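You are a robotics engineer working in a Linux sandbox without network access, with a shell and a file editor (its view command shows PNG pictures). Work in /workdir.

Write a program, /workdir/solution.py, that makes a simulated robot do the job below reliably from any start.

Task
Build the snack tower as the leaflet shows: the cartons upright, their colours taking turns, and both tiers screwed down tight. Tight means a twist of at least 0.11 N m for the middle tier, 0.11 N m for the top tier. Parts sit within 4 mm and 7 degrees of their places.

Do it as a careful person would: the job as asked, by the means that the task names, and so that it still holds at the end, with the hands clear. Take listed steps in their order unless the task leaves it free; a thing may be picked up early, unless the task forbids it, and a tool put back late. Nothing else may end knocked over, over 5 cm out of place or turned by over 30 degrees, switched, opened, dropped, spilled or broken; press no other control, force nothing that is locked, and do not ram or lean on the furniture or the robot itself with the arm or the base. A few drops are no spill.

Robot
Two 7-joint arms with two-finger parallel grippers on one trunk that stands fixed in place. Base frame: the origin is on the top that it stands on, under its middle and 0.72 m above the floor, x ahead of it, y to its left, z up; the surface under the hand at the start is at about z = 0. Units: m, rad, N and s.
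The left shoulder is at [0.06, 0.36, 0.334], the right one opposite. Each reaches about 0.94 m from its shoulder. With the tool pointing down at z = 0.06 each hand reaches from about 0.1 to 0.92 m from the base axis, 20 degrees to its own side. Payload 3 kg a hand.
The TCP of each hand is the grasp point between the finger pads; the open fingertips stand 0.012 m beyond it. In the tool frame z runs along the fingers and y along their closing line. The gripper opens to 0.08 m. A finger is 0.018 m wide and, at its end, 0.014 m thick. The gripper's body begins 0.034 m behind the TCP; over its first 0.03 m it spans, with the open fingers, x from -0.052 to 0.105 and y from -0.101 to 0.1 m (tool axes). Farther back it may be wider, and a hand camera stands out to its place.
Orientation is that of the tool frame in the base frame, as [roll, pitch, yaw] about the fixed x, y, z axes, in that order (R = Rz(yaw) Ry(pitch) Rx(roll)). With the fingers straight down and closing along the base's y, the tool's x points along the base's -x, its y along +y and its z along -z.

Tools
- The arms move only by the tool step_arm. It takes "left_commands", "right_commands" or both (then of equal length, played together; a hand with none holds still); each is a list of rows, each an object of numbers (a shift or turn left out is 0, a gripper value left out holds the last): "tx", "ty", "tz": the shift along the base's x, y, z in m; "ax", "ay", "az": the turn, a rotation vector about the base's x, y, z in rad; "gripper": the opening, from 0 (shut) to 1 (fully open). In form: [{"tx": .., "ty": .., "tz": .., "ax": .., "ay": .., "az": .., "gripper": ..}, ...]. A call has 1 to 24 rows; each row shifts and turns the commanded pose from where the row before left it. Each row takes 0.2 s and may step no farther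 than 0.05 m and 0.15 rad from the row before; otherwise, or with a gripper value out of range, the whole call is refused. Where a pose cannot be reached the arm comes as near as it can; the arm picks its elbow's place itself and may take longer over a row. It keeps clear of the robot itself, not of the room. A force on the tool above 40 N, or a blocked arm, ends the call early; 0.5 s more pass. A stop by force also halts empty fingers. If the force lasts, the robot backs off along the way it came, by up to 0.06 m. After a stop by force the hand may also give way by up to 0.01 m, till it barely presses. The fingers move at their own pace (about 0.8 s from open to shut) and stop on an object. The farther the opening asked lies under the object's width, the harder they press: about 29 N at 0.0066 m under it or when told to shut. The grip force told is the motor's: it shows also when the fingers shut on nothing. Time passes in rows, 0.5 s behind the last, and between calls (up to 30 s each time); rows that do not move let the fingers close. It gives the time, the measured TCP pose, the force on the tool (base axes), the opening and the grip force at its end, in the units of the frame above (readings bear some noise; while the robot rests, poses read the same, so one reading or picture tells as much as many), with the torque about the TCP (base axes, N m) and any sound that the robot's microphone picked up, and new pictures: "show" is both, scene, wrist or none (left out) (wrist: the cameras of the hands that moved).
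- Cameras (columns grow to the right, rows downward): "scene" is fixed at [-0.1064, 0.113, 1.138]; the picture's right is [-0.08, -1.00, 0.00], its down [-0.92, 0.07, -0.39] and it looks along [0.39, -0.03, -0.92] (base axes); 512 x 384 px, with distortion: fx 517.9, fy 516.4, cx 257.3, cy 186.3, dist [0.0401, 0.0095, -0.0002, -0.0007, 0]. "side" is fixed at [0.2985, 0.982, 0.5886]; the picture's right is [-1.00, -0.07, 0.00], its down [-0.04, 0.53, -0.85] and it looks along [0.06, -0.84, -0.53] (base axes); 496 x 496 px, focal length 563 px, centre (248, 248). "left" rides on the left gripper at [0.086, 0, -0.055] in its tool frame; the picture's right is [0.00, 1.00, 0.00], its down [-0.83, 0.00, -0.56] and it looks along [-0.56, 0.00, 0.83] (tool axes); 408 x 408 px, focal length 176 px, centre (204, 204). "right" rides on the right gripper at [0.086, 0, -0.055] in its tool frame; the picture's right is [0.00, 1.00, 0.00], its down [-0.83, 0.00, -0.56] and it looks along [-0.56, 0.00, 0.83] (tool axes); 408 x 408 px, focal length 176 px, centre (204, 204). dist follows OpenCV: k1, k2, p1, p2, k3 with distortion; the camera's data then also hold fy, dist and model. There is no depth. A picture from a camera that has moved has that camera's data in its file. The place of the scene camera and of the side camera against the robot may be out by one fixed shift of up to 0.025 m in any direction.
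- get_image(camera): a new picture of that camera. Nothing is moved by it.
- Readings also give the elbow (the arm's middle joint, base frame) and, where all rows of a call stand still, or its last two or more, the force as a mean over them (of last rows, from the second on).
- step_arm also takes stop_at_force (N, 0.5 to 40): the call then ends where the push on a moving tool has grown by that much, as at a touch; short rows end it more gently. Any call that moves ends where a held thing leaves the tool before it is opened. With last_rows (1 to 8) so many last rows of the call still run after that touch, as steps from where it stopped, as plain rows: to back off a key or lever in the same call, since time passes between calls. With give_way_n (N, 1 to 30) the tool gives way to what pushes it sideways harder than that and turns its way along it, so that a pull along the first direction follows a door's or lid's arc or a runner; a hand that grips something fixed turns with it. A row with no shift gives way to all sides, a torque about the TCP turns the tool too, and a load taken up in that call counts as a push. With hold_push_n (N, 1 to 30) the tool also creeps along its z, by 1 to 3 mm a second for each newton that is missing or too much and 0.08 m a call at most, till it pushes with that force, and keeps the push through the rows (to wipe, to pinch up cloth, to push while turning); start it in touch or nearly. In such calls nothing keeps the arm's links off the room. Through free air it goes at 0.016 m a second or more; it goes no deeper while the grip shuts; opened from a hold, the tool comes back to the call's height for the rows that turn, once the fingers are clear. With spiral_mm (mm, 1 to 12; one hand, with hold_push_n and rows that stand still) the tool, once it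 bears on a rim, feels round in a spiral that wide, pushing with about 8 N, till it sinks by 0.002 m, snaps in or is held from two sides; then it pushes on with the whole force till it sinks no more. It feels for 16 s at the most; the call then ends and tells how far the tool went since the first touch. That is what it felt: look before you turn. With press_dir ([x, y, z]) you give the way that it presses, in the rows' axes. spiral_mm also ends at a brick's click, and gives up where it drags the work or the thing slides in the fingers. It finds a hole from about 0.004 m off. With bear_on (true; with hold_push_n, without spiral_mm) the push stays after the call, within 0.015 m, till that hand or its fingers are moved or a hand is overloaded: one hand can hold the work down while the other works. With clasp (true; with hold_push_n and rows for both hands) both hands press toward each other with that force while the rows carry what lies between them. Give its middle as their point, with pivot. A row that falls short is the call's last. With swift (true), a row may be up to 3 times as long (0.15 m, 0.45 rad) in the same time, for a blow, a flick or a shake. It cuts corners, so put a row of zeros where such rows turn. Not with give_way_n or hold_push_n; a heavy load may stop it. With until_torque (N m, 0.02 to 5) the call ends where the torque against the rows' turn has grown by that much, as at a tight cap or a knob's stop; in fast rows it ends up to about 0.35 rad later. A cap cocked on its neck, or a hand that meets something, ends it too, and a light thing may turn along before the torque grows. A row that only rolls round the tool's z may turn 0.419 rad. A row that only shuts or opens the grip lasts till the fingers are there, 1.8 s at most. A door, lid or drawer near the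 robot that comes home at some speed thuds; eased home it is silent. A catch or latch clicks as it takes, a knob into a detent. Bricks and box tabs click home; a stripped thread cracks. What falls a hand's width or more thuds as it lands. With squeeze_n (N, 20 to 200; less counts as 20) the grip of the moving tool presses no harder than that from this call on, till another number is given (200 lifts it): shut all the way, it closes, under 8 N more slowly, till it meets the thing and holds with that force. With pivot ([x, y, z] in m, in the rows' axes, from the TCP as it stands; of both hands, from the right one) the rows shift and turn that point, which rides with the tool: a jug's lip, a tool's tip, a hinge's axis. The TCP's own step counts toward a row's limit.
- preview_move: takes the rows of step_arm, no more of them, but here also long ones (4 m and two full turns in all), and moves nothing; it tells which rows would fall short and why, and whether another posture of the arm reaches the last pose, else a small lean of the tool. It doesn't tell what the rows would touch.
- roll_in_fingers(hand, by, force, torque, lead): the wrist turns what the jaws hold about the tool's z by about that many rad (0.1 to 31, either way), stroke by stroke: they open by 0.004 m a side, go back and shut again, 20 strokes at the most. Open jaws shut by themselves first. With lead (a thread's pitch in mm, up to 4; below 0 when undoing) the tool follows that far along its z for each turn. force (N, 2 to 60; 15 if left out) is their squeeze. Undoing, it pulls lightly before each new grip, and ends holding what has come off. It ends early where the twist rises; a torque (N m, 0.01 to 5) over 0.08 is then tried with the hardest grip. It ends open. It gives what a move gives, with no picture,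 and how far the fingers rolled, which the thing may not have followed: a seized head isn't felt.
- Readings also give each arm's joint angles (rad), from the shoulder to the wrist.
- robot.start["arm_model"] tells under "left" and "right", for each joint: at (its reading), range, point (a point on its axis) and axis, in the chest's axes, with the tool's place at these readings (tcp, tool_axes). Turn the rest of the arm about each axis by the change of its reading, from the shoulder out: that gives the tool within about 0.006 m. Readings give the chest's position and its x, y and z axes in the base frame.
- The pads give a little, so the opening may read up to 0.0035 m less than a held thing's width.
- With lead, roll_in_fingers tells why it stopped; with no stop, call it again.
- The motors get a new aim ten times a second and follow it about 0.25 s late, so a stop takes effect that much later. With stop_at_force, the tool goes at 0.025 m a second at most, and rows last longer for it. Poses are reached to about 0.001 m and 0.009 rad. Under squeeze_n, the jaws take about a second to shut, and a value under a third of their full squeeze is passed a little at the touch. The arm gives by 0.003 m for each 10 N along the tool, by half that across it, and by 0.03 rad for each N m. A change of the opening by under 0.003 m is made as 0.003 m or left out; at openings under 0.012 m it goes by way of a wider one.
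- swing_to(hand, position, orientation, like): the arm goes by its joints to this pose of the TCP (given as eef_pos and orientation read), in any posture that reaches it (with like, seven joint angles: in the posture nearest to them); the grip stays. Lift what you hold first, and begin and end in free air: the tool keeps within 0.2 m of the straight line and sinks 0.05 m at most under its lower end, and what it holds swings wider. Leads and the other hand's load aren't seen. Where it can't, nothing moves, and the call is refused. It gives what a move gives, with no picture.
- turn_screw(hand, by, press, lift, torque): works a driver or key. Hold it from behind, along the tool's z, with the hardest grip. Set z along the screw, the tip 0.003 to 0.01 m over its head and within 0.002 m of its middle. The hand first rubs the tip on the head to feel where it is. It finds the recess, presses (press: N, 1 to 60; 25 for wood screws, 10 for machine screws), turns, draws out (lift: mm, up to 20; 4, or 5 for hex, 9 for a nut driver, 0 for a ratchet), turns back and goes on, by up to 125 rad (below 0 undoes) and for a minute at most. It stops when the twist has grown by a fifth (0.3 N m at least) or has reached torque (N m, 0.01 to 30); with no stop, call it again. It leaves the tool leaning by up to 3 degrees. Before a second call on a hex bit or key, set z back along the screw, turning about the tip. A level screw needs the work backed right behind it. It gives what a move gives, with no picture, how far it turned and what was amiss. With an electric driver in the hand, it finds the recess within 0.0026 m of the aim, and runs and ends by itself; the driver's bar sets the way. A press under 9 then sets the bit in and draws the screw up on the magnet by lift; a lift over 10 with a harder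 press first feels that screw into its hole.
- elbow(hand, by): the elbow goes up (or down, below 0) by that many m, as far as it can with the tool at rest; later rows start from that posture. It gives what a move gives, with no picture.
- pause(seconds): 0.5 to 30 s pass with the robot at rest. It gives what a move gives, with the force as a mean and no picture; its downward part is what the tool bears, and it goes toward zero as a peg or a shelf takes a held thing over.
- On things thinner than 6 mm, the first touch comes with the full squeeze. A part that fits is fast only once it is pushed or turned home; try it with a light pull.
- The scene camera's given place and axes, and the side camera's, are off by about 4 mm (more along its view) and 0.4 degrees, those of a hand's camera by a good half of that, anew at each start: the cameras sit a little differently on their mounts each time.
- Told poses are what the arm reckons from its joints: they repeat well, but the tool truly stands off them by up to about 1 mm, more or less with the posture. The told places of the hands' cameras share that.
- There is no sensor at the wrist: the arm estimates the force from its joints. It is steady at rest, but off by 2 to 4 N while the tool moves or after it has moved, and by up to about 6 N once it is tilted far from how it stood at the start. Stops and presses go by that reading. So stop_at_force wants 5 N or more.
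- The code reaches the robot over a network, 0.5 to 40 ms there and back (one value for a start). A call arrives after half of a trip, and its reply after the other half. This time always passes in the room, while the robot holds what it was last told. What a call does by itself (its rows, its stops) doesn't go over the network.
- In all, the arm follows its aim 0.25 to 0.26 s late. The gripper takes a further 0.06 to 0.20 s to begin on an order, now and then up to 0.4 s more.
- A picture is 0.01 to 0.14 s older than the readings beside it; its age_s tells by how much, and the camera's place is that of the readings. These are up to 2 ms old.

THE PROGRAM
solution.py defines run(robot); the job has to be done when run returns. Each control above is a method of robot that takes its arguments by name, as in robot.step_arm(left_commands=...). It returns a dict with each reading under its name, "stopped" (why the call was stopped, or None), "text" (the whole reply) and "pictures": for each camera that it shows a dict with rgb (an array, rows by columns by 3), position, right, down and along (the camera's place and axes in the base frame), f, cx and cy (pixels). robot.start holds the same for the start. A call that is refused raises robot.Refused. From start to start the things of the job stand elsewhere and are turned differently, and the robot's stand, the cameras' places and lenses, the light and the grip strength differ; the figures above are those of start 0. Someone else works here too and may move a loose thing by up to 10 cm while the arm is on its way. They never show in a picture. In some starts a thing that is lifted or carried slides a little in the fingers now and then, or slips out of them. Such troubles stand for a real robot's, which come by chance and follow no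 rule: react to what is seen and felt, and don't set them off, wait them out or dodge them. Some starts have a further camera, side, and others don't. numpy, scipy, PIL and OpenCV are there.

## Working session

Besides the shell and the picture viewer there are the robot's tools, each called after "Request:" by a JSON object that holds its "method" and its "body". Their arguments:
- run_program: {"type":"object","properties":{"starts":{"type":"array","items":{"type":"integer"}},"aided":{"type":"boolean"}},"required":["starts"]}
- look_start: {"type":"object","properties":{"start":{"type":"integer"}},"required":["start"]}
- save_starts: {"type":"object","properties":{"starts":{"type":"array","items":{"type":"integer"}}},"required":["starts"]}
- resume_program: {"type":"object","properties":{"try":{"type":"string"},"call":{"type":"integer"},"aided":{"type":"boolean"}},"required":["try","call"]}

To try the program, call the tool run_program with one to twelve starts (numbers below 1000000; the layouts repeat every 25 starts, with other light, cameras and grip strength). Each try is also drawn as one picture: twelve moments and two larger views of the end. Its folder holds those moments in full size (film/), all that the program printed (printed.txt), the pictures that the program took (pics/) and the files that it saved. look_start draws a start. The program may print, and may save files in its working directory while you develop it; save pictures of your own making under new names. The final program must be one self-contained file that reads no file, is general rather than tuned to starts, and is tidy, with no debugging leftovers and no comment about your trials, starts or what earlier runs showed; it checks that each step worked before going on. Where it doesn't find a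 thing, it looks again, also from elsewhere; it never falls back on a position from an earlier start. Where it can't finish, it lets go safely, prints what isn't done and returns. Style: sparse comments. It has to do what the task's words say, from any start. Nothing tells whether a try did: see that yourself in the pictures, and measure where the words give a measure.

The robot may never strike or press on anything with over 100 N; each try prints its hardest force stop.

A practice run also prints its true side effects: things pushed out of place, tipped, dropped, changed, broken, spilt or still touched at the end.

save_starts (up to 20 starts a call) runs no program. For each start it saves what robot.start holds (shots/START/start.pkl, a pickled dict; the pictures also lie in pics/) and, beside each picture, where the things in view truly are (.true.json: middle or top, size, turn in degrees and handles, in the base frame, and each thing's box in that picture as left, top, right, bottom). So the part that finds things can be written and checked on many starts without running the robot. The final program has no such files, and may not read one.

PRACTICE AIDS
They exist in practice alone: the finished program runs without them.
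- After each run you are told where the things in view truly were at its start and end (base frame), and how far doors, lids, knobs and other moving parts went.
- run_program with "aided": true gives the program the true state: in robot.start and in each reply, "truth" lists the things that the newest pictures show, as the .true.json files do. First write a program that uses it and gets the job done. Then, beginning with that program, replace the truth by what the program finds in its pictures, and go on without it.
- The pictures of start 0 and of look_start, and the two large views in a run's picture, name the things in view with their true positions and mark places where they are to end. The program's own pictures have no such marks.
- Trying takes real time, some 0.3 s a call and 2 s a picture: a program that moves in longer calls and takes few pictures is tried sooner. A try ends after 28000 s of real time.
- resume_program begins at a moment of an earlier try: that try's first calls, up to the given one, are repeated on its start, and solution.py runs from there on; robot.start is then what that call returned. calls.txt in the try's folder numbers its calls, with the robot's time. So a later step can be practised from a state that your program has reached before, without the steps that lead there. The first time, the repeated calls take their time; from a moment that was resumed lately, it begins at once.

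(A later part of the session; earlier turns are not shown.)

```bash
cd /workdir && cat src/s6_plan.py src/s5_arm.py
```

```text
# ---------------------------------------------------------------- grasps

# The tool's pose in a thing's frame, the width held, the extra opening needed to get there, and how poor the hold is.
GRASP = np.dtype([('T', float, (4, 4)), ('width', float), ('spare', float), ('cost', float)])
FROM_PAD = DOWN @ at(z=-0.003)
PICK_PLAY, PUT_PLAY, PUSH_PLAY = (0.003, 0.008), (0.0025, 0.0045), (0.004,)
HOOP_BITE = 0.018
PAD_POINTS = np.stack(mesh(np.linspace(-0.0075, 0.0075, 6), [0], np.linspace(-0.0045, 0.0105, 6)), 1)


def grasp_rows(kind, T, width, cost, spare=0.0):
    rows = np.zeros(len(T), GRASP)
    rows['T'], rows['width'], rows['spare'], rows['cost'] = T, width, spare, cost
    rows = rows[rows['cost'] < 4]
    return rows[clearance(moved(hand_solids(width)[6:], rows['T']), SHAPES[kind].solids) > 0.007]


def carton_grasps(kind):
    found = []
    for frame in (np.eye(4), rz(np.pi / 2), rx(np.pi / 2), rx(-np.pi / 2)):
        half = np.abs(CARTONS[kind] @ axes(frame)) / 2
        if half[1] > 0.03:
            continue
        spots = [h - np.array([0.011, 0.006] if h > 0.015 else [0.006, 0.002]) for h in half[::2]]
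        x, z, pitch = mesh(*[np.r_[0, s, -s] for s in spots], np.arange(-180, 180, 10) * DEG)
        local = at(x, 0, z) @ ry(pitch) @ FROM_PAD
        bearing = np.clip((half - np.abs(apply(local, PAD_POINTS))).min(2) / 0.003 + 0.5, 0, 1).mean(1)
        T = frame @ local
        found.append(grasp_rows(kind, T, 2 * half[1], 2 * (1 - bearing) + 9 * (bearing < 0.5) + 15 * np.abs(x)))
    return np.concatenate(found)


def post_grasps(kind, width, heights):
    z, pitch = mesh(heights, np.arange(-50, 51, 10) * DEG)
    return grasp_rows(kind, at(z=z) @ ry(pitch) @ FROM_PAD, width, np.abs(pitch) + 50 * (z - heights[0]))


def hoop_grasps():
    """By the wall; where the hoop hangs aslant on the cartons, the hand has to lean outward to keep clear of them."""
    yaw, out, pitch, flip = mesh(np.arange(-150, 151, 15) * DEG, np.array([0, 14, 26]) * DEG,
                                 np.arange(-30, 31, 15) * DEG, [0, np.pi])
    T = rz(yaw) @ at(0, HOOP_RADIUS, 0.014) @ rx(-out) @ ry(pitch) @ rz(flip) @ FROM_PAD
    cost = 4 * np.abs(pitch) + 4 * out + 1.5 * np.abs(np.cos(3 * yaw)) + 0.5 * np.abs(np.sin(yaw))
    return grasp_rows('hoop', T, 0.002, cost, HOOP_BITE * out)


def squared_up(grasp):
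    """A grasp of the hoop as it is once the pads have shut on the wall."""
    shut = grasp.copy()
    shut['T'], shut['spare'] = dipped(grasp['T'], grasp['T'], np.eye(4), grasp['spare'] / HOOP_BITE), 0
    return shut


def dipped(T, tool, hoop, angle):
    """A pose turned about its own origin so that the hoop's side away from the tool goes down."""
    return nudged(T, np.r_[0, 0, 0, angle * unit(cross(hoop[:3, 2], pos(hoop - tool)))])


def lollipop_grasps(T, ground, others):
    """By the head or by the stick; fingers that come askew open wider and turn it as they shut, which needs room."""
    def from_above(spot, lowest):
        yaw, pitch, low = mesh(np.arange(0, 360, 6) * DEG, np.arange(-60, 61, 10) * DEG, lowest)
        rise = 0.009 * (np.cos(pitch) + np.abs(np.sin(pitch))) + low
        G = inv(T) @ at(*spot) @ at(z=rise) @ rz(yaw) @ ry(pitch) @ FROM_PAD
        return G, np.arcsin(np.minimum(np.abs(G[:, 2, 1]), 0.99)), rise

    G, skew, rise = from_above(pos(T), np.array([0.003, 0.0055, 0.0092]) - HEAD)
    neck = np.maximum((0.009 * np.sin(skew) + 0.004) / np.cos(skew) - HEAD, 0)
    costs = 3 * np.sin(skew) ** 2 + (rise / 0.0055) ** 2 + 9 * (skew > 0.96) + 9 * (rise > 0.0077)
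    found = [grasp_rows('lollipop', G, 2 * HEAD, costs, 2 * neck)]
    for along, low in ((0.034, -0.0037), (0.046, -0.0025), (0.056, -0.001)):
        spot = pos(T @ at(z=-along))
        G, skew, _ = from_above(spot, [max(low, ground(spot) + 0.0018 - spot[2])])
        costs = 30 * along + skew ** 2 + 9 * (skew > 1.1) + 9 * (np.abs(G[:, 2, 2]) > 0.75)
        rows = grasp_rows('lollipop', G, 0.0036, costs, 0.02 * np.tan(skew))
        swivel = (heading(T @ rows['T']) - pointing(T) + np.pi / 2) % np.pi - np.pi / 2
        turned = at(*spot + 0.003 * UP) @ rz(swivel) @ at(*-spot) @ T
        rows['cost'] += 3 * (clearance(moved(SHAPES['lollipop'].solids, turned), others, 0) < -0.004)
        rows = rows[clearance(hand_at(T @ rows['T'], rows['width']), others, 0.001) > 0.0008]
        widths = [rows['width'] + rows['spare'] + 2 * play for play in PICK_PLAY]
        found.append(rows[clearance(join(*[hand_at(rows['T'], w) for w in widths]),
                                    SHAPES['lollipop'].solids[:2]) > 0.001])
    return np.concatenate(found)


def unsure(grasps):
    """Which grasps of a lollipop leave it open where the stick points."""
    return (grasps['spare'] > 0.001) | (grasps['width'] < HEAD)


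def roller_poses(T, face):
    """Shut fingertips on a lollipop's head: their end or its edge lies in a plane, trailing along that one's x."""
    yaw, tilt = mesh(np.arange(4) * np.pi / 2, np.arange(-45, 46, 15) * DEG)
    across = np.where(np.cos(2 * yaw) > 0, 0.012, 0.009)
    tips = at(*pos(T)) @ face @ at(z=HEAD + 0.0015) @ rx(tilt) @ at(across - 0.019, across * np.sign(tilt))
    return grasp_rows('lollipop', inv(T) @ tips @ rz(yaw) @ DOWN @ at(z=-0.012),
                      0, 100 * across + np.abs(tilt), -2 * PUSH_PLAY[0])


def presser_poses(carton, spot):
    """Shut fingertips with their lowest edge over a spot."""
    side, tilt, yaw = mesh(np.arange(0, 360, 30) * DEG, np.arange(10, 56, 15) * DEG, [0, np.pi])
    tips = at(*spot + 0.0015 * UP) @ rz(side) @ ry(tilt) @ at(-0.009)
    return grasp_rows(carton.kind, inv(carton.T) @ tips @ rz(yaw) @ DOWN @ at(z=-0.012), 0, tilt, -2 * PUSH_PLAY[0])


def pusher_poses(thing, way, ground):
    """Shut fingers behind a thing, in the form of grasps."""
    leans = np.array([0, 20, -20, 40, -40]) * DEG
    yaw, pitch, roll, high, behind = mesh(np.arange(4) * np.pi / 2, leans, leans, [0.004, 0.0115], [0.014, 0.02, 0.028])
    T = at(*pos(thing.T)) @ way @ at(-extent(thing.solids[:1], way[None, None, :3, 0])[0, 0] - behind)
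    T = T @ rz(yaw) @ ry(pitch) @ rx(roll) @ DOWN @ at(z=-0.008)
    corners = np.stack(mesh([-0.009, 0.009], [-0.0145, 0.0145], [0.012]), 1)
    T = raised(T, ground + high - apply(T, corners)[..., 2].min(1))
    touching = clearance(moved(hand_solids(0)[:6], T), thing.solids) < 0.003
    cost = 30 * behind + 60 * high + 0.5 * (np.abs(pitch) + np.abs(roll)) + 9 * touching
    return grasp_rows(thing.kind, inv(thing.T) @ T, 0, cost, -2 * PUSH_PLAY[0])


GRASPS = {kind: carton_grasps(kind) for kind in CARTONS}
GRASPS.update(middle=post_grasps('middle', 0.03, [0.051]),
              top=post_grasps('top', 0.04, [0.023, 0.028]), hoop=hoop_grasps())


def alike(kind, poses):
    """Poses together with all those in which the thing looks the same."""
    count = {'hoop': 1, 'middle': 12, 'top': 12, 'lollipop': 24}.get(kind, 2)
    return (poses[..., None, :, :] @ around(count)).reshape(-1, 4, 4)


# ---------------------------------------------------------------- planning

HOVER = 0.09
# The hoop goes out of round in a squeeze, so it is carried canted in a gap between the pads.
HOOP_GAP, CANT = 0.005, 14 * DEG
SHUT_HAND = join(hand_solids(0)[:6], grown(hand_solids(0)[6:], 0.003))


def hand_at(T, width):
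    """The hand's solids, with some room to spare round its body, for poses and openings."""
    solids = moved(SHUT_HAND, T)
    spread = (T[..., :3, 1] * np.asarray(width)[..., None] / 2)[..., None, :]
    solids['T'][..., :3, :3, 3] += spread
    solids['T'][..., 3:6, :3, 3] -= spread
    return solids


def room_solids(far_edge, left_edge):
    return join(block((-1, 1), (-1.5, 1.5), (-0.2, 0)), block((far_edge - 0.02, 1), (-1.5, 1.5), (0, 1.5)), POLE,
                block((-1, far_edge - 0.14), (left_edge + 0.015, 1.5), (0, 0.042)),
                block((-1, 1), (-1.5, left_edge - TABLE_WIDTH), (0, 1.5)))


class Space:
    """What one arm has to keep clear of."""

    def __init__(self, hand, solids, other_q=PARKED):
        self.hand = hand
        other_arm = grown(arm_solids(OTHER[hand], other_q[None], SHUT_HAND)[0], 0.02)
        self.solids = join(solids, other_arm, FOOT[OTHER[hand]], ball(pos(SHOULDER[OTHER[hand]]), 0.125))
        self.bare = join(solids, other_arm, BARE_FEET)

    def room(self, q, carried, limit=0.02):
        arm, load = np.split(arm_solids(self.hand, q, carried), [len(LINK_BALLS) + len(SHUT_HAND)], 1)
        arm['grow'][:, :len(LINK_BALLS)] += 0.006
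        pairs = (arm[:, 8:], self.solids), (arm[:, FIRST_FOREARM_BALL:], FOOT[self.hand]), (load, self.bare)
        return np.min([clearance(moving, fixed, limit) for moving, fixed in pairs if moving.size], 0)

    def line(self, q, goal, carried):
        """The posture after a straight move to a pose, if the arm can make it without a touch."""
        path = follow(self.hand, q, goal)
        return path[-1] if path is not None and self.room(path[1:], carried, 0.002).min() > 0.0005 else None

    def swings(self, a, b, carried, least):
        q = np.linspace(a, b, int(np.abs((b - a) * [1, 1, 1, 1, 0.5, 0.5, 0.3]).max() / 0.04) + 3)
        return self.room(q[1:-1], carried, least + 0.001).min() >= least

    def hover(self, q, carried):
        """A posture above this one that a single swing joins to it, or None."""
        T = tool_at(self.hand, q)
        away = at(*0.05 * unit(min((pos(T - shoulder) * (1, 1, 0) for shoulder in SHOULDER.values()), key=norm)))
        goals = raised(T, HOVER), raised(T, HOVER / 3) @ at(z=-HOVER), away @ raised(T, HOVER)
        for above in sorted((eased(self.hand, q, goal) for goal in goals), key=lambda above: above[1] - q[1] > 0.25):
            ways = np.linspace(0, offset(tool_at(self.hand, above), T), 12)[1:]
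            swept = moved(carried, np.array([nudged(T, way) for way in ways]))
            if clearance(swept, self.bare, 0.003).min() > 0.002 and self.swings(q, above, carried, 0.002):
                if self.room(above[None], carried)[0] > 0.008:
                    return above
        return None

    def retreats(self, q):
        T = tool_at(self.hand, q)
        home = unit(pos(SHOULDER[self.hand] - T) * (0.5, 1, 0))
        shifts = 0.06 * UP, 0.14 * UP, 0.24 * UP, 0.06 * UP + 0.13 * home, (0, 0.12 * np.sign(home[1]), 0)
        folded = np.r_[q[0], READY[1:6], q[6]], np.r_[q[0], PARKED[1:4], q[4:]], np.r_[PARKED[:4], q[4:]]
        return [eased(self.hand, q, at(*shift) @ T) for shift in shifts] + list(folded)

    def effort(self, way):
        """Short ways are best, with the hand low and the elbow not far back."""
        length, height = (np.abs(np.diff(way, axis=0)).max(1) + 0.5).sum(), tool_at(self.hand, way)[:, 2, 3].max()
        return length + 4 * height + 10 * np.maximum(PARKED[1] - way[:, 1], 0).sum()

    def route(self, start, end, carried):
        """Postures to swing through from one to another, or None."""
        room = self.room(np.array([start, end]), carried, 0.023).min()
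        least = room - min(0.003, abs(room) / 2)
        if self.swings(start, end, carried, least):
            return [end]
        vias = [self.retreats(q) for q in (start, (start + end) / 2, end)]
        ways = [[start] + [q for q in way if q is not None] + [end]
                for way in itertools.product(*[[None] + v for v in vias])]
        ways.sort(key=lambda way: self.effort(np.array(way)))
        for margin in (least, min(least, 0.004)):
            known = {}
            for way in ways:
                for a, b in zip(way, way[1:]):
                    if (id(a), id(b)) not in known:
                        known[id(a), id(b)] = self.swings(a, b, carried, margin)
                    if not known[id(a), id(b)]:
                        break
                else:
                    return way[1:]
        return None


class Visit:
    """A hand at a thing: the thing's pose, the grasp, the play beside each pad and the arm's postures."""

    def __init__(self, hand, kind, T, grasp, play):
        self.hand, self.kind, self.T, self.grasp = hand, kind, T, grasp
        self.opening = grasp['width'] + grasp['spare'] + 2 * play
        self.tool, self.load = T @ grasp['T'], moved(SHAPES[kind].solids, inv(grasp['T']))
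        self.lift = 0.04 if kind == 'lollipop' and lean(T) < 0.3 else 0.026 + 0.15 * lean(T) * (kind == 'hoop')
        backs = np.arange(0.015, 0.051, 0.005)
        free = clearance(moved(block((-0.01, 0.01), (-0.03, 0.03), (-0.03, 0.012)), at(z=-backs)), self.load) > 0.004
        self.back = at(z=-backs[free.argmax() if free.any() else -1])
        self.q = self.empty_hover = self.laden_hover = self.cost = None

    def reach(self, space):
        """Looks for a posture from which the arm can leave, both with the thing and without."""
        T, fingers = self.tool, hand_at(np.eye(4), self.opening)
        options = postures(self.hand, T)[:30]
        options = options[space.room(options, fingers[6:], 0.003) > 0.001] if len(options) else options
        for _ in range(3):
            if not len(options):
                break
            self.q, options = options[0], options[np.abs(options - options[0]).max(1) > 0.4]
            ends = space.line(self.q, T @ self.back, fingers), space.line(self.q, raised(T, self.lift), fingers)
            if self.kind == 'hoop':
                ends += space.line(self.q, dipped(raised(T, 0.01), T, self.T, -CANT), hand_at(np.eye(4), 0)[6:]),
            if all(end is not None for end in ends):
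                self.empty_hover = space.hover(ends[0], fingers)
                self.laden_hover = space.hover(ends[1], join(fingers, self.load))
                if self.empty_hover is not None and self.laden_hover is not None:
                    return True
        return False


class Station:
    """The costs of holding a thing at some poses, by hand, pose and grasp; checked only as far as needed."""

    def __init__(self, kind, grasps, poses, solids, plays, costs, mishaps):
        self.kind, self.grasps, self.poses, self.plays = kind, grasps, poses, plays
        self.solids = join(solids, *FOOT.values())
        self.spaces = [Space(hand, solids) for hand in HANDS]
        along = apply(placed(poses, 0), grasps['T'][:, :3, 2])
        tilt = np.arccos(np.clip(-along[..., 2], -1, 1))
        wrist = apply(poses, pos(grasps['T'])) - FLANGE[2, 3] * along
        reach = np.array([norm(wrist - pos(SHOULDER[hand])) for hand in HANDS])
        self.cost = 0.6 * tilt ** 2 + 6 * (reach - 0.48) ** 2 + 8 * np.maximum(0.32 - reach, 0) + costs
        for hand, tool in mishaps:
            cameras = apply(poses, pos(grasps['T'] @ MOUNT))
            away = norm(wrist - pos(tool @ inv(FLANGE))) + norm(cameras - pos(tool @ MOUNT))
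            self.cost[HANDS.index(hand)] += np.exp(-(away / 0.1) ** 2)
        self.cost[(tilt > 95 * DEG) | (reach < 0.16) | (reach > 0.79)] = np.inf
        self.play, self.visits = np.zeros(tilt.shape), {}
        self.best = self.cost.min(1)

    def fit_hand(self, p, g):
        tools, width = self.poses[p] @ self.grasps['T'][g], self.grasps['width'][g] + self.grasps['spare'][g]
        room = np.zeros((len(self.plays), len(p)))
        for k, play in enumerate(self.plays):
            wanted = room[k - 1] >= self.plays[k - 1] if k else np.ones(len(p), bool)
            room[k, wanted] = clearance(hand_at(tools[wanted], width[wanted] + 2 * play), self.solids, min(play, 0.005))
        self.play[p, g], room = np.array(self.plays)[room.argmax(0)], room.max(0)
        self.cost[:, p, g] += np.where(room < 0.0008, np.inf, 2 * (np.maximum(0.004 - room, 0) / 0.003) ** 2)
        self.best[:, np.unique(g)] = self.cost[:, :, np.unique(g)].min(1)

    def fit_arm(self, h, p, g):
        visit = self.visits[h, p, g] = Visit(HANDS[h], self.kind, self.poses[p], self.grasps[g], self.play[p, g])
        self.cost[h, p, g] += max(awkwardness(visit.q) - 1, 0) if visit.reach(self.spaces[h]) else np.inf
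        visit.cost, self.best[h, g] = self.cost[h, p, g], self.cost[h, :, g].min()

    def settled(self, h, g, elsewhere):
        """Checks the most promising visit with this hand and grasp a step further; gives it once it has passed."""
        p = self.cost[h, :, g].argmin()
        if not self.play[p, g]:
            near = np.union1d(np.argsort((self.best + elsewhere).min(0))[:300], [g])
            total = np.where(self.play[:, near] > 0, np.inf, (self.cost[:, :, near] + elsewhere[:, None, near]).min(0))
            total[p, near == g] = -1
            order = np.argsort(total, axis=None)[:min(300, np.isfinite(total).sum())]
            self.fit_hand(order // len(near), near[order % len(near)])
            return None
        if (h, p, g) not in self.visits:
            self.fit_arm(h, p, g)
        return self.visits[h, p, g] if np.isfinite(self.cost[h, p, g]) else None

    def ban(self, T):
        self.cost[:, (np.abs(self.poses[:, :3, 2:] - T[:3, 2:]) < 0.001).all((1, 2))] = np.inf
        self.best = self.cost.min(1)


class InHand:
    """Stands in for the station of a thing that is held already, and for the visit there."""
    cost = 0.0

    def __init__(self, hand, grasps):
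        self.grasps, self.best = grasps, np.where(np.array(HANDS)[:, None] == hand, np.zeros(len(grasps)), np.inf)

    def settled(self, *_):
        return self


Move = namedtuple('Move', 'thing start end cost purpose stroke', defaults=['aside', None])


def best_move(thing, source, target, most=np.inf):
    """The cheapest pair of visits that takes a thing from one station to another."""
    move = None
    for count in range(1000):
        total = source.best + target.best + source.grasps['cost']
        h, g = np.unravel_index(total.argmin(), total.shape)
        if not total[h, g] < (move.cost - 0.01 * count if move else most):
            break
        start = source.settled(h, g, target.best + source.grasps['cost'])
        end = start and target.settled(h, g, source.best + source.grasps['cost'])
        if end and (cost := start.cost + end.cost + source.grasps['cost'][g]) < (move.cost if move else most):
            move = Move(thing, start, end, cost)
    return move


def watch_postures(hand, solids, other_arm, marks):
    """Postures from which a hand's camera sees some marks, one above the other, closely and from sides well apart."""
    space, fingers, found = Space(hand, join(solids, other_arm.ravel())), hand_at(np.eye(4), 0.08), []
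    blockers = join(grown(solids, 0.007 * (solids['grow'] != 0)), other_arm[1, :-11], other_arm[1, -5:])
    far, rise, roll, high = mesh([0.13, 0.16, 0.2], np.array([0, 15, 30]) * DEG,
                                 np.arange(8) * np.pi / 4, [0.1, 0.35, 0.6])
    for side in around(18):
        tools = at(*marks[1]) @ side @ ry(np.pi / 2 + rise) @ at(z=-far) @ rz(roll) @ rx(-high) @ inv(MOUNT)
        x, y, z = np.moveaxis(apply(inv(tools @ MOUNT), marks), -1, 0)
        shown = ((np.abs(x) < z) & (-z < y) & (y < np.where(np.abs(x) < 0.3 * z, 0.65, -0.22) * z)).all(1)
        roomy = clearance(moved(fingers, tools), space.solids, 0.03) > 0.022
        costs, options = np.where(shown & roomy, 12 * far + tools[:, 2, 2], np.inf), []
        for k in [k for k in np.argsort(costs)[:30] if costs[k] < 3]:
            eye = pos(tools[k] @ MOUNT)
            if not blocked(eye, marks, blockers).any():
                arm_behind = blocked(eye, eye + 6 * (marks[1:3] - eye), other_arm[1]).mean()
                options += [(costs[k] + arm_behind + awkwardness(q), q, side[:3, 0])
                            for q in postures(hand, tools[k])[:1]]
        options.sort(key=lambda option: option[0])
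        found += itertools.islice((option for option in options
                                   if space.room(option[1][None], fingers, 0.03)[0] > 0.02), 2)

    def cost(posts):
        pairs = itertools.combinations(posts, 2)
        return sum(post[0] - 9 for post in posts) + sum(
            0.3 * np.abs(a[1] - b[1]).max() + 0.7 / (1.001 - abs(a[2] @ b[2])) for a, b in pairs)

    choices = [posts for count in (0, 2, 3) for posts in itertools.combinations(found, count)]
    return [post[1] for post in min(choices, key=cost)]


def outlooks(solids, carried, points, weights, views):
    """Hands and postures, best first, whose cameras show most of some weighted points from sides not yet taken."""
    def shown(cameras):
        local = apply(inv(cameras), points)
        x, y, z = np.moveaxis(local, -1, 0)
        return (np.abs(x) < z) & (-z < y) & (y < 0.2 * z) & (norm(local) < 0.38)

    earlier = [(unit(pos(view.T) - points), shown(view.T)) for view in views]
    weights = weights * 0.4 ** sum(seen for _, seen in earlier)
    centre = points[(np.exp(-(norm(points[:, None] - points) / 0.12) ** 2) @ weights * weights).argmax()]
    yaw, tilt = mesh(np.arange(0, 360, 45) * DEG, np.array([-15, 10, 35]) * DEG)
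    options = []
    for eye in centre + np.vstack([0.24 * UP, 0.21 * UP + 0.13 * around(8)[:, :3, 0],
                                   0.19 * UP + 0.21 * around(8)[:, :3, 0]]):
        gains = weights * ~blocked(eye, points, solids, 0.8)
        for direction, seen in earlier:
            gains = gains * np.where(seen, np.clip(norm(unit(eye - points) - direction) / 0.6, 0, 1), 1)
        tools = at(*eye) @ rz(yaw) @ ry(tilt) @ DOWN @ at(*-pos(MOUNT))
        gains = shown(tools @ MOUNT) @ (gains / norm(points - eye)) * np.cos(tilt)
        options += [(gain * liking, hand, T) for gain, T in zip(gains, tools)
                    for hand, liking in zip(carried, (1, 0.6))]
    spaces = {hand: Space(hand, solids) for hand in carried}
    for _, hand, T in sorted(options, key=lambda option: -option[0]):
        q = postures(hand, T)[:1]
        if len(q) and awkwardness(q[0]) < 1.2 and spaces[hand].room(q, carried[hand], 0.04)[0] > 0.03:
            yield hand, q[0]


# ---------------------------------------------------------------- arm kinematics

HANDS = ('left', 'right')
OTHER = {'left': 'right', 'right': 'left'}
SHOULDER = {'left': at(0.06, 0.36, 0.334), 'right': at(0.06, -0.36, 0.334)}
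SENSE = {'left': np.array([-1, 1, -1, 1, -1, 1, -1]), 'right': np.ones(7)}
LOWEST = np.array([-2.862, -1.728, -2.862, 0.105, -2.862, -0.576, -3.648])
HIGHEST = np.array([2.862, 1.728, 2.862, 3.037, 2.862, 3.124, 2.077])
UPPER_ARM, FOREARM, WRIST, FLANGE = at(0.0825, 0, 0.316), at(-0.0825, 0, 0.384), at(-0.088), at(z=0.207)
LINK_BALLS = np.array([
    (0, 0, -0.01, -0.11, 0.06), (0, 0, -0.045, -0.055, 0.06), (0, 0, -0.075, 0, 0.06), (0, 0, -0.02, 0, 0.06),
    (1, 0, 0.03, 0, 0.06), (1, 0, 0.075, 0, 0.06), (1, 0, 0.045, 0.055, 0.06), (1, 0, 0.01, 0.115, 0.06),
    (1, 0, 0, 0.17, 0.06), (2, 0, 0, 0.22, 0.058), (2, 0.02, 0.01, 0.27, 0.058), (2, 0.0825, 0.058, 0.316, 0.058),
    (3, 0, 0, 0, 0.06), (3, 0, -0.058, 0, 0.06), (3, -0.0625, -0.01, 0.049, 0.06), (3, -0.0825, 0, 0.094, 0.06),
    (4, 0, 0, -0.22, 0.06), (4, 0, 0.04, -0.17, 0.055), (4, 0, 0.08, -0.12, 0.04), (4, 0, 0.09, -0.065, 0.04),
    (4, 0, 0.075, 0, 0.058), (5, 0, 0.01, 0, 0.06), (5, -0.044, 0, 0, 0.058), (5, -0.088, 0, -0.035, 0.056),
    (5, -0.088, 0, 0.02, 0.052), (5, 0, -0.03, 0, 0.057)])
FIRST_FOREARM_BALL = 16
POLE = join(drum(0.05, 0, 1.0), block((0, 0.09), (-0.025, 0.025), (0, 0.2)),
            block((-0.1, 0.07), (-0.15, 0.15), (0.75, 1)))
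# An arm's foot, with the margin that the robot keeps between it and the hands.
FOOT = {hand: moved(join(block((-0.154, 0.03), (-0.095, 0.095), (0, 0.03)), drum(0.071, 0, 0.39),
                         grown(drum(0.001, 0.06, 0.16), 0.096)), T @ at(z=-0.334))
        for hand, T in SHOULDER.items()}
BARE_FEET = join(*[foot[:2] for foot in FOOT.values()])
PARKED, READY = np.array([0, -0.65, 0, 1.85, 0, 1.6, 0]), np.array([0, -0.4, 0, 2.35, 0, 1.2, 0])


def link_frames(hand, q):
    """The frames of the seven links and of the tool, for rows of joint angles."""
    T, frames = SHOULDER[hand], []
    for k, angle in enumerate((q * SENSE[hand]).T):
        T = T @ {3: UPPER_ARM, 4: FOREARM, 6: WRIST}.get(k, np.eye(4)) @ turn(2 - k % 2, angle)
        frames.append(T)
    return np.stack(frames + [T @ FLANGE], -3)


def tool_at(hand, q):
    return link_frames(hand, q)[..., 7, :, :]


def arm_solids(hand, q, carried=join()):
    frames = link_frames(hand, q)
    balls = np.zeros((len(q), len(LINK_BALLS)), SOLID)
    balls['T'] = frames[:, LINK_BALLS[:, 0].astype(int)] @ at(*LINK_BALLS[:, 1:4].T)
    balls['grow'] = LINK_BALLS[:, 4]
    return join(balls, moved(carried, frames[:, 7]))


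def joint_margin(q):
    return np.minimum(q - LOWEST, HIGHEST - q).min(-1)


def awkwardness(q):
    crowded = np.maximum(0.45 - np.minimum(q - LOWEST, HIGHEST - q), 0)
    return (5 * dot(crowded, crowded) + 0.5 * q[..., 2] ** 2 + 0.1 * q[..., 0] ** 2 + 0.12 * q[..., 4] ** 2
            + 3 * np.maximum(1.1 - q[..., 3], 0) ** 2)


def postures(hand, T):
    """Joint angles that put the tool at a pose, the least awkward first."""
    q7 = np.arange(LOWEST[6] + 0.12, HIGHEST[6] - 0.12, 0.06) * SENSE[hand][6]
    wrist = inv(SHOULDER[hand]) @ T @ inv(FLANGE) @ rz(-q7) @ inv(WRIST)
    upper, fore = pos(UPPER_ARM), pos(FOREARM)
    with np.errstate(invalid='ignore'):
        bend = np.arccos((norm(pos(wrist)) ** 2 - upper @ upper - fore @ fore) / (2 * norm(upper) * norm(fore)))
        q4 = bend + np.arccos(unit(upper) @ unit(fore))
        u, v = -(upper @ axes(ry(q4))) - fore, pos(inv(wrist))
        q6 = np.arctan2(-v[:, 0], v[:, 2]) + np.arccos(u[:, 2] / np.hypot(v[:, 0], v[:, 2])) * [[1], [-1]]
        q5 = np.arctan2(0, u[:, 0]) - np.arctan2(v[:, 1], np.cos(q6) * v[:, 0] + np.sin(q6) * v[:, 2])
        R = wrist @ ry(-q6) @ rz(-q5) @ ry(-q4)
        side = np.array([1, -1])[:, None, None]
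        q = np.stack(np.broadcast_arrays(np.arctan2(side * R[..., 1, 2], side * R[..., 0, 2]), side * lean(R),
                                         np.arctan2(side * R[..., 2, 1], -side * R[..., 2, 0]), q4,
                                         (q5 + np.pi) % (2 * np.pi) - np.pi, (q6 + 2) % (2 * np.pi) - 2, q7), -1)
        q = q.reshape(-1, 7) * SENSE[hand]
        q = q[(joint_margin(q) > 0.12) & (q[:, 3] > 0.65) & (np.abs(q[:, 2]) < np.where(q[:, 3] < 2.7, 1.6, 1.1))]
    return q[np.argsort(awkwardness(q))]


def jacobian(hand, q, aim):
    frames = link_frames(hand, q)
    spin = frames[np.arange(7), :3, 2 - np.arange(7) % 2] * SENSE[hand][:, None]
    return np.hstack([cross(spin, pos(frames[7]) - pos(frames[:7])), spin]), offset(aim, frames[7])


def follow(hand, q, goal, step=0.02):
    """The postures along a straight move of the tool by the least joint motion, or None."""
    T = tool_at(hand, q)
    way = offset(goal, T)
    count = int(max(norm(way[:3]) / step, norm(way[3:]) / 0.2)) + 1
    path = [q]
    for k in range(count):
        aim = nudged(T, way * (k + 1) / count)
        for _ in range(2 if k < count - 1 else 3):
            J, error = jacobian(hand, q, aim)
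            q = q + J @ np.linalg.solve(J.T @ J + 1e-6 * np.eye(6), error)
        cramped = joint_margin(q) < min(0.09, joint_margin(path[0]) - 0.01) or q[3] < 0.6
        if cramped or norm(error) > 0.01 or np.abs(q - path[-1]).max() > 0.35:
            return None
        path.append(q)


def eased(hand, start, goal):
    """A posture near another that brings the tool close to a pose, leaning it where the joints ask for that."""
    q, weight = start, 1 / np.array([0.01, 0.01, 0.005, 0.1, 0.1, 0.1]) ** 2
    for _ in range(8):
        J, error = jacobian(hand, q, goal)
        back = np.clip(q, LOWEST + 0.2, HIGHEST - 0.2) - q
        step = np.linalg.solve(J * weight @ J.T + np.diag(4 + 600 * (back != 0)),
                               J * weight @ error + 4 * (start - q) + 600 * back)
        q = np.clip(q + step / max(1, np.abs(step).max() / 0.3), LOWEST + 0.1, HIGHEST - 0.1)
        if np.abs(step).max() < 0.02:
            break
    return q
```

```bash
cd /workdir && cat src/s2_models.py; cat dev.py
```

```text
# ---------------------------------------------------------------- shapes

# A sample of a crease between faces a and b, or of a round side of that radius about the tangent.
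EDGE = np.dtype([('p', float, 3), ('tangent', float, 3), ('radius', float), ('a', float, 3), ('b', float, 3),
                 ('owner', int)])


def sphere_points(n):
    z = (np.arange(n) + 0.5) / n * 2 - 1
    angle = np.arange(n) * 2.399963
    return np.stack([np.sqrt(1 - z * z) * np.cos(angle), np.sqrt(1 - z * z) * np.sin(angle), z], 1)


def edge_samples(solids, step):
    found = []

    def add(p, tangent, radius=0.0, a=(0, 0, 0), b=(0, 0, 0)):
        e = np.zeros(len(p), EDGE)
        R = axes(s['T']).T
        e['p'], e['tangent'], e['a'], e['b'] = apply(s['T'], p), tangent @ R, a @ R, b @ R
        e['radius'], e['owner'] = radius, owner
        found.append(e)

    def spread(half):
        n = int(2 * half / step + 0.3)
        return ((np.arange(n) + 1) / (n + 1) * 2 - 1)[:, None] * half

    eye = np.eye(3)
    for owner, s in enumerate(solids):
        half = s['half']
        if not s['paint']:
            continue
        if not half.any():
            add(np.zeros((48, 3)), sphere_points(48), s['grow'])
        elif s['round']:
            ring = rz(np.linspace(0, 2 * np.pi, max(12, int(6 * half[0] / step + 0.3)), endpoint=False))
            out, along = ring[:, :3, 0], ring[:, :3, 1]
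            for sign in (-1, 1):
                add(out * half[0] + sign * half[2] * UP, along, a=out, b=sign * UP)
                add(spread(half[2]) * UP, sign * UP, half[0])
        else:
            for i, u, v in itertools.product(range(3), (-1, 1), (-1, 1)):
                a, b = u * eye[(i + 1) % 3], v * eye[(i + 2) % 3]
                add(spread(half[i]) * eye[i] + (a + b) * half, eye[i], a=a, b=b)
    return np.concatenate(found)


class Shape:
    def __init__(self, *solids, step=0.003):
        self.solids = join(*solids)
        self.edges = edge_samples(self.solids, step)
        self.radius = norm(self.edges['p']).max() + self.solids['grow'].max()


def around(n):
    return rz(np.arange(n) * 2 * np.pi / n)


def hand_solids(width):
    finger = join(block((-0.009, 0.009), (0, 0.0145), (-0.006, 0.012)),
                  box(at(0, 0.0155, -0.015) @ rx(0.62), (0.021, 0.011, 0.022)),
                  block((-0.0105, 0.0105), (0.003, 0.0265), (-0.036, -0.022)))
    return join(moved(finger, at(y=width / 2)), moved(finger, rz(np.pi) @ at(y=width / 2)),
                block((-0.021, 0.021), (-0.102, 0.102), (-0.11, -0.034)),
                block((-0.053, 0.075), (-0.018, 0.018), (-0.1, -0.047)),
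                block((0.068, 0.106), (-0.022, 0.022), (-0.09, -0.046)),
                block((-0.025, 0.025), (-0.095, 0.095), (-0.145, -0.11)),
                drum(0.05, -0.16, -0.09))


def finger_shape(width, frame):
    lines = np.array([[8.7, 13.5, 9.9, 8.8, 10.0, 10.0], [8.9, 14.4, -4.2, 8.9, 14.3, 8.1],
                      [8.9, 9.0, 8.1, 9.0, 9.3, -3.9], [7.0, 8.2, -5.5, -7.2, 8.6, -5.3],
                      [10.3, 24.5, -21.5, 8.8, 16.6, -7.0], [10.1, 24.9, -32.2, 10.2, 25.1, -23.4],
                      [-9.1, 8.7, -6.9, -10.9, 15.8, -19.1]]).reshape(-1, 2, 3) / 1000 + (0, width / 2, 0)
    lines = apply(frame, np.concatenate([lines[:, ::-1], lines * (1, -1, 1)]))
    shape = Shape(ball((0, 0, -1), 0.001, 'white'))
    shape.edges = np.zeros(len(lines) * 7, EDGE)
    shape.edges['p'] = np.linspace(lines[:, 0], lines[:, 1], 7, axis=1).reshape(-1, 3)
    shape.edges['tangent'] = np.repeat(unit(lines[:, 1] - lines[:, 0]), 7, 0)
    return shape


def hoop_shape():
    shape = Shape(drum(HOOP_RADIUS + 0.0013, 0, HOOP_HEIGHT, 'purple'), step=0.006)
    outer = shape.edges[shape.edges['radius'] == 0]
    inner = outer.copy()
    inner['p'] -= 0.0026 * outer['a']
    inner['a'] *= -1
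    shape.edges = np.concatenate([outer, inner])
    shape.edges['owner'] = np.round(np.arctan2(shape.edges['p'][:, 1], shape.edges['p'][:, 0]) / (15 * DEG)) % 24
    shape.solids = join(box(around(24) @ at(HOOP_RADIUS - 0.0003, 0, HOOP_HEIGHT / 2),
                            (0.002, 0.021, HOOP_HEIGHT), 'purple'),
                        block((-0.024, 0.024), (-0.095, -0.080), (0, HOOP_HEIGHT), 'purple'))
    return shape


def squashed(shape, grasp, share):
    """A soft shape pressed to a share of its size along the closing line of a grasp."""
    out, press = copy.deepcopy(shape), grasp @ np.diag([1, share, 1, 1]) @ inv(grasp)
    out.edges['p'], out.solids['T'][:, :3, 3] = apply(press, shape.edges['p']), apply(press, pos(shape.solids['T']))
    return out


BIG, SMALL = np.array([0.048, 0.022, 0.088]), np.array([0.038, 0.017, 0.056])
CARTONS = {'red': BIG, 'teal': BIG, 'pink': SMALL, 'yellow': SMALL}
TIERS = ('middle', 'top')
BASE_POCKETS = around(6) @ at(0, 0.061, 0.020)
MIDDLE_POCKETS = around(4) @ at(0, 0.048, 0.0045)
POCKET_DEPTH, HOLE_DEPTH = 0.012, 0.020
BASE_SEAT, MIDDLE_SEAT, SCREW = 0.112, 0.066, 0.012
HOLES = around(3) @ at(0, 0.0135, 0.035)
HOOP_RADIUS, HOOP_HEIGHT = 0.080, 0.022
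HEAD, STICK = 0.0107, 0.0655
BOARD = 0.008

SHAPES = {name: Shape(box(at(), size, name)) for name, size in CARTONS.items()}
SHAPES['base'] = Shape(drum(0.097, 0.001, 0.018, 'yellow'), drum(0.093, 0, 0.020),
                       box(BASE_POCKETS @ at(z=0.0055), (0.0548, 0.0283, 0.011), 'brown'),
                       drum(0.016, 0.020, BASE_SEAT, 'beige'), drum(0.004, BASE_SEAT, BASE_SEAT + SCREW))
SHAPES['middle'] = Shape(drum(0.072, 0.0035, 0.0045, 'beige'), drum(0.066, 0, 0.004),
                         box(MIDDLE_POCKETS @ at(z=0.0059), (0.0451, 0.024, 0.0118), 'brown'),
                         drum(0.0147, 0.0045, 0.065, 'beige'), drum(0.004, 0.065, MIDDLE_SEAT + SCREW))
SHAPES['top'] = Shape(drum(0.056, 0.0035, 0.0045, 'beige'), drum(0.050, 0, 0.004), drum(0.020, 0.0045, 0.035, 'beige'),
                      drum(0.0023, -0.0014, -0.0013, 'brown', HOLES))
SHAPES['lollipop'] = Shape(ball((0, 0, 0), HEAD, 'orange'), drum(0.0072, -0.014, -0.004), drum(0.0045, -0.024, -0.014),
                           drum(0.0018, 0.0012 - STICK, -0.022, 'white'), step=0.002)
# The wrapper's outline: radius and height of points on it, and the way out from each.
WRAPPER = np.array([(9.3, 5.3, 0.9, 0.5), (10.7, 0, 1, 0), (9.8, -5, 1, -0.3), (8.2, -8, 0.9, -0.5),
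                    (6.6, -10, 0.8, -0.6), (4.2, -13, 0.8, -0.6), (3, -15.5, 1, 0), (3.7, -17.3, 1, 0.3),
                    (4.4, -19, 1, 0.3), (2, -20.5, 0, -1)]) / 1000
SHAPES['holder'] = Shape(box(at(z=0.01), (0.0237, 0.14, 0.02), 'plain'),
                         drum(0.0026, 0.0186, 0.0187, 'brown', at(y=np.array([-0.057, 0, 0.057]))))
SHAPES['hoop'] = hoop_shape()
SHAPES['carton board'] = Shape(box(at(z=BOARD / 2), (0.22, 0.29, BOARD), 'wood'), step=0.012)
SHAPES['parts board'] = Shape(box(at(z=BOARD / 2), (0.30, 0.33, BOARD), 'wood'), step=0.012)
SHAPES['side table'] = Shape(block((-0.2, 0.2), (0, 0.5), (-0.001, 0), 'wood'), step=0.012)
SHAPES['side table'].edges = SHAPES['side table'].edges[SHAPES['side table'].edges['p'][:, 1] < 0.001]
SHAPES['leaflet'] = Shape(block((0, 0.02), (-0.21, 0.21), (-0.001, 0), 'paper'),
                          box(ry(-60 * DEG) @ at(0.15, 0, -0.001), (0.30, 0.42, 0.002), 'paper'), step=0.01)
TABLE_WIDTH = 1.218
import glob, pickle, time, sys, os
from util import save, grid
exec(''.join(open(f).read() for f in sorted(glob.glob('/workdir/src/s[0-9]*.py'))))
np.set_printoptions(precision=4,suppress=True,linewidth=170)
def tool_of(st,h):
    T=at(*st[h+'_eef_pos']); T[:3,:3]=Rotation.from_euler('xyz',st[h+'_orientation']).as_matrix(); return T
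def logviews(path,cal=True):
    out=[]; L=[l for l in pickle.load(open(path+'/log.pkl','rb')) if l['cam'] in('left','right')]
    f=path+'/skew.pkl'
    if not os.path.exists(f): pickle.dump({h:camera_skew([l['pic'] for l in L if l['cam']==h][:6],.08) for h in set(l['cam'] for l in L)},open(f,'wb'))
    sk=pickle.load(open(f,'rb'))
    for l in L:
        h=l['cam']; st=l['state']; o='left' if h=='right' else 'right'
        B=moved(grown(hand_solids(st[h+'_width'])[:6],.002),tool_of(st,h))
        if 'arm_solids' in globals(): B=join(B,arm_solids(o,np.array([st[o+'_joint angles']]),hand_solids(st[o+'_width']))[0])
        v=View(l['pic'],B,sk[h] if cal else np.eye(4)); v.hand=h; v.log=l; v.width=st[h+'_width']; v.skew=sk[h]; out.append(v)
    return out
def orthos(V,z,res=.002,x=(.8,0),y=(.8,-.85)):
    X,Y=np.meshgrid(np.arange(x[0],x[1],-res),np.arange(y[0],y[1],-res),indexing='ij'); P=np.stack([X,Y,X*0+z],-1); A=[]
    for v in V:
        px,d=v.project(P); im=lookup(v.rgb,px); im[~v.shows(px)|((px[...,1]>245)&(np.abs(px[...,0]-204)>60))|(d<.05)]=np.nan; A.append(im)
    A=np.sort(np.array(A),0); n=(~np.isnan(A)).sum(0)
    return np.nan_to_num(np.take_along_axis(A,(n//2)[None].clip(0,len(V)-1),0)[0]).clip(0,255).astype(np.uint8)
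def overlay(v,items,k=3,crop=None,others=None,size=None):
    im=cv2.resize(np.clip(v.rgb,0,255).astype(np.uint8),None,fx=k,fy=k,interpolation=cv2.INTER_CUBIC); P=[]
    for sh,T in items:
        e=open_edges(v,sh,T,join() if others is None else others,most=2000)
        for p,pl in zip(e['pixel'],e['plain']):
            cv2.circle(im,tuple(np.round(((p+.5)*k-.5)*8).astype(int)),5 if k<3 else 8,(0,160,255) if pl else (0,255,0),-1,cv2.LINE_AA,3); P.append(p)
    if crop and P:
        P=np.array(P); c=(P.min(0)+P.max(0))/2; r=np.ptp(P,axis=0).max()/2+crop
        a=np.maximum((c-r)*k,0).astype(int); b=((c+r)*k).astype(int); im=im[a[1]:b[1],a[0]:b[0]]
    if size: s=size/max(im.shape[:2]); im=cv2.resize(im,None,fx=s,fy=s,interpolation=cv2.INTER_AREA if s<1 else cv2.INTER_LINEAR)
    return im
def backp(v,u,w,z):
    d=axes(v.T)@np.r_[(np.array([u,w])-v.centre)/v.f,1]; o=pos(v.T); return o+d*(z-o[2])/d[2]
def tri(*obs):
    A=np.zeros((3,3));b=np.zeros(3)
    for v,u,w in obs:
        d=unit(axes(v.T)@np.r_[(np.array([u,w])-v.centre)/v.f,1]); M=np.eye(3)-np.outer(d,d); A+=M; b+=M@pos(v.T)
    return np.linalg.solve(A,b)
SURVEYS={**{s:f'runs/004_start{s}' for s in range(4)},**{s:f'runs/005_start{s}' for s in(4,5,6,7,9,10,11)},**{s:f'runs/006_start{s}' for s in(8,12,13,14,15,16,17,18,19,20,21,23)}}
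def rv(run,n):
    d=pickle.load(open(f'/workdir/runs/{run}/v{n}.pkl','rb')); v=View(d['pic'],d['blockers'],d['skew']); v.n=n; v.state=d['state']; v.hand=d['hand']; return v
def rs(run,tag):
    d=pickle.load(open(f'/workdir/runs/{run}/{tag if isinstance(tag,str) else "s%d"%tag}.pkl','rb')); sc=Scene(); sc.mishaps=d['mishaps']; sc.far_edge=d.get('far_edge',.735); C={}; sc.held=None
    for t in d['things']:
        th=Thing.__new__(Thing); th.__dict__.update(t); th.shape=SHAPES[t['kind']]; th.tight|=th.kind not in TIERS
        for n in t['views']:
            if n not in C: C[n]=rv(run,n); C[n].T=C[n].tool@MOUNT@d['skew'][C[n].hand]
        th.views=[C[n] for n in t['views']]; sc.things.append(th)
        if t['held']: sc.held=th
    sc.d=d; return sc
def show(run,ns,name='a',k=2,size=None,c=3,marks=True):
    ims=[]
    for n in ns:
        v=rv(run,n); sc=rs(run,n) if os.path.exists(f'/workdir/runs/{run}/s{n}.pkl') else Scene()
        ims.append(overlay(v,[(t.shape,t.T) for t in sc.things if t.shape.radius<.15 and (marks is True or t.kind in marks)],k,others=sc.solids() if sc.things else None,size=size))
    save(name,grid(ims,min(c,len(ims))))
def plan_view(sc,k=600):
    im=np.full((int(.72*k),int(1.4*k),3),255,np.uint8); P=lambda p:np.stack([(.75-p[...,1])*k,(.72-p[...,0])*k],-1).astype(np.int32)
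    C=dict(red=(200,0,0),teal=(0,130,130),pink=(255,100,200),yellow=(220,190,0),lollipop=(255,100,0),hoop=(120,0,180))
    for h in HANDS: cv2.circle(im,tuple(P(pos(SHOULDER[h]))),int(.097*k),(0,0,0))
    for y in (sc.left_edge(),sc.left_edge()-TABLE_WIDTH): cv2.line(im,tuple(P(np.array([0,y]))),tuple(P(np.array([.72,y]))),(0,0,0))
    for t in sorted(sc.things,key=lambda t:t.T[2,3]):
        if t.kind in('leaflet','side table'): continue
        for o in t.solids:
            pts=apply(o['T'],(np.stack(mesh(*[[-1,1]]*3),1) if not o['round'] else np.vstack([around(16)[:,:3,0]+UP,around(16)[:,:3,0]-UP]))*(o['half']+o['grow']))
            cv2.polylines(im,[cv2.convexHull(P(pts))],True,C.get(t.kind,(150,150,150)),1+(t.kind in C))
        if t.kind in CARTONS: cv2.arrowedLine(im,tuple(P(pos(t.T))),tuple(P(pos(t.T@at(z=.035)))),C[t.kind],tipLength=.3)
    return im
```

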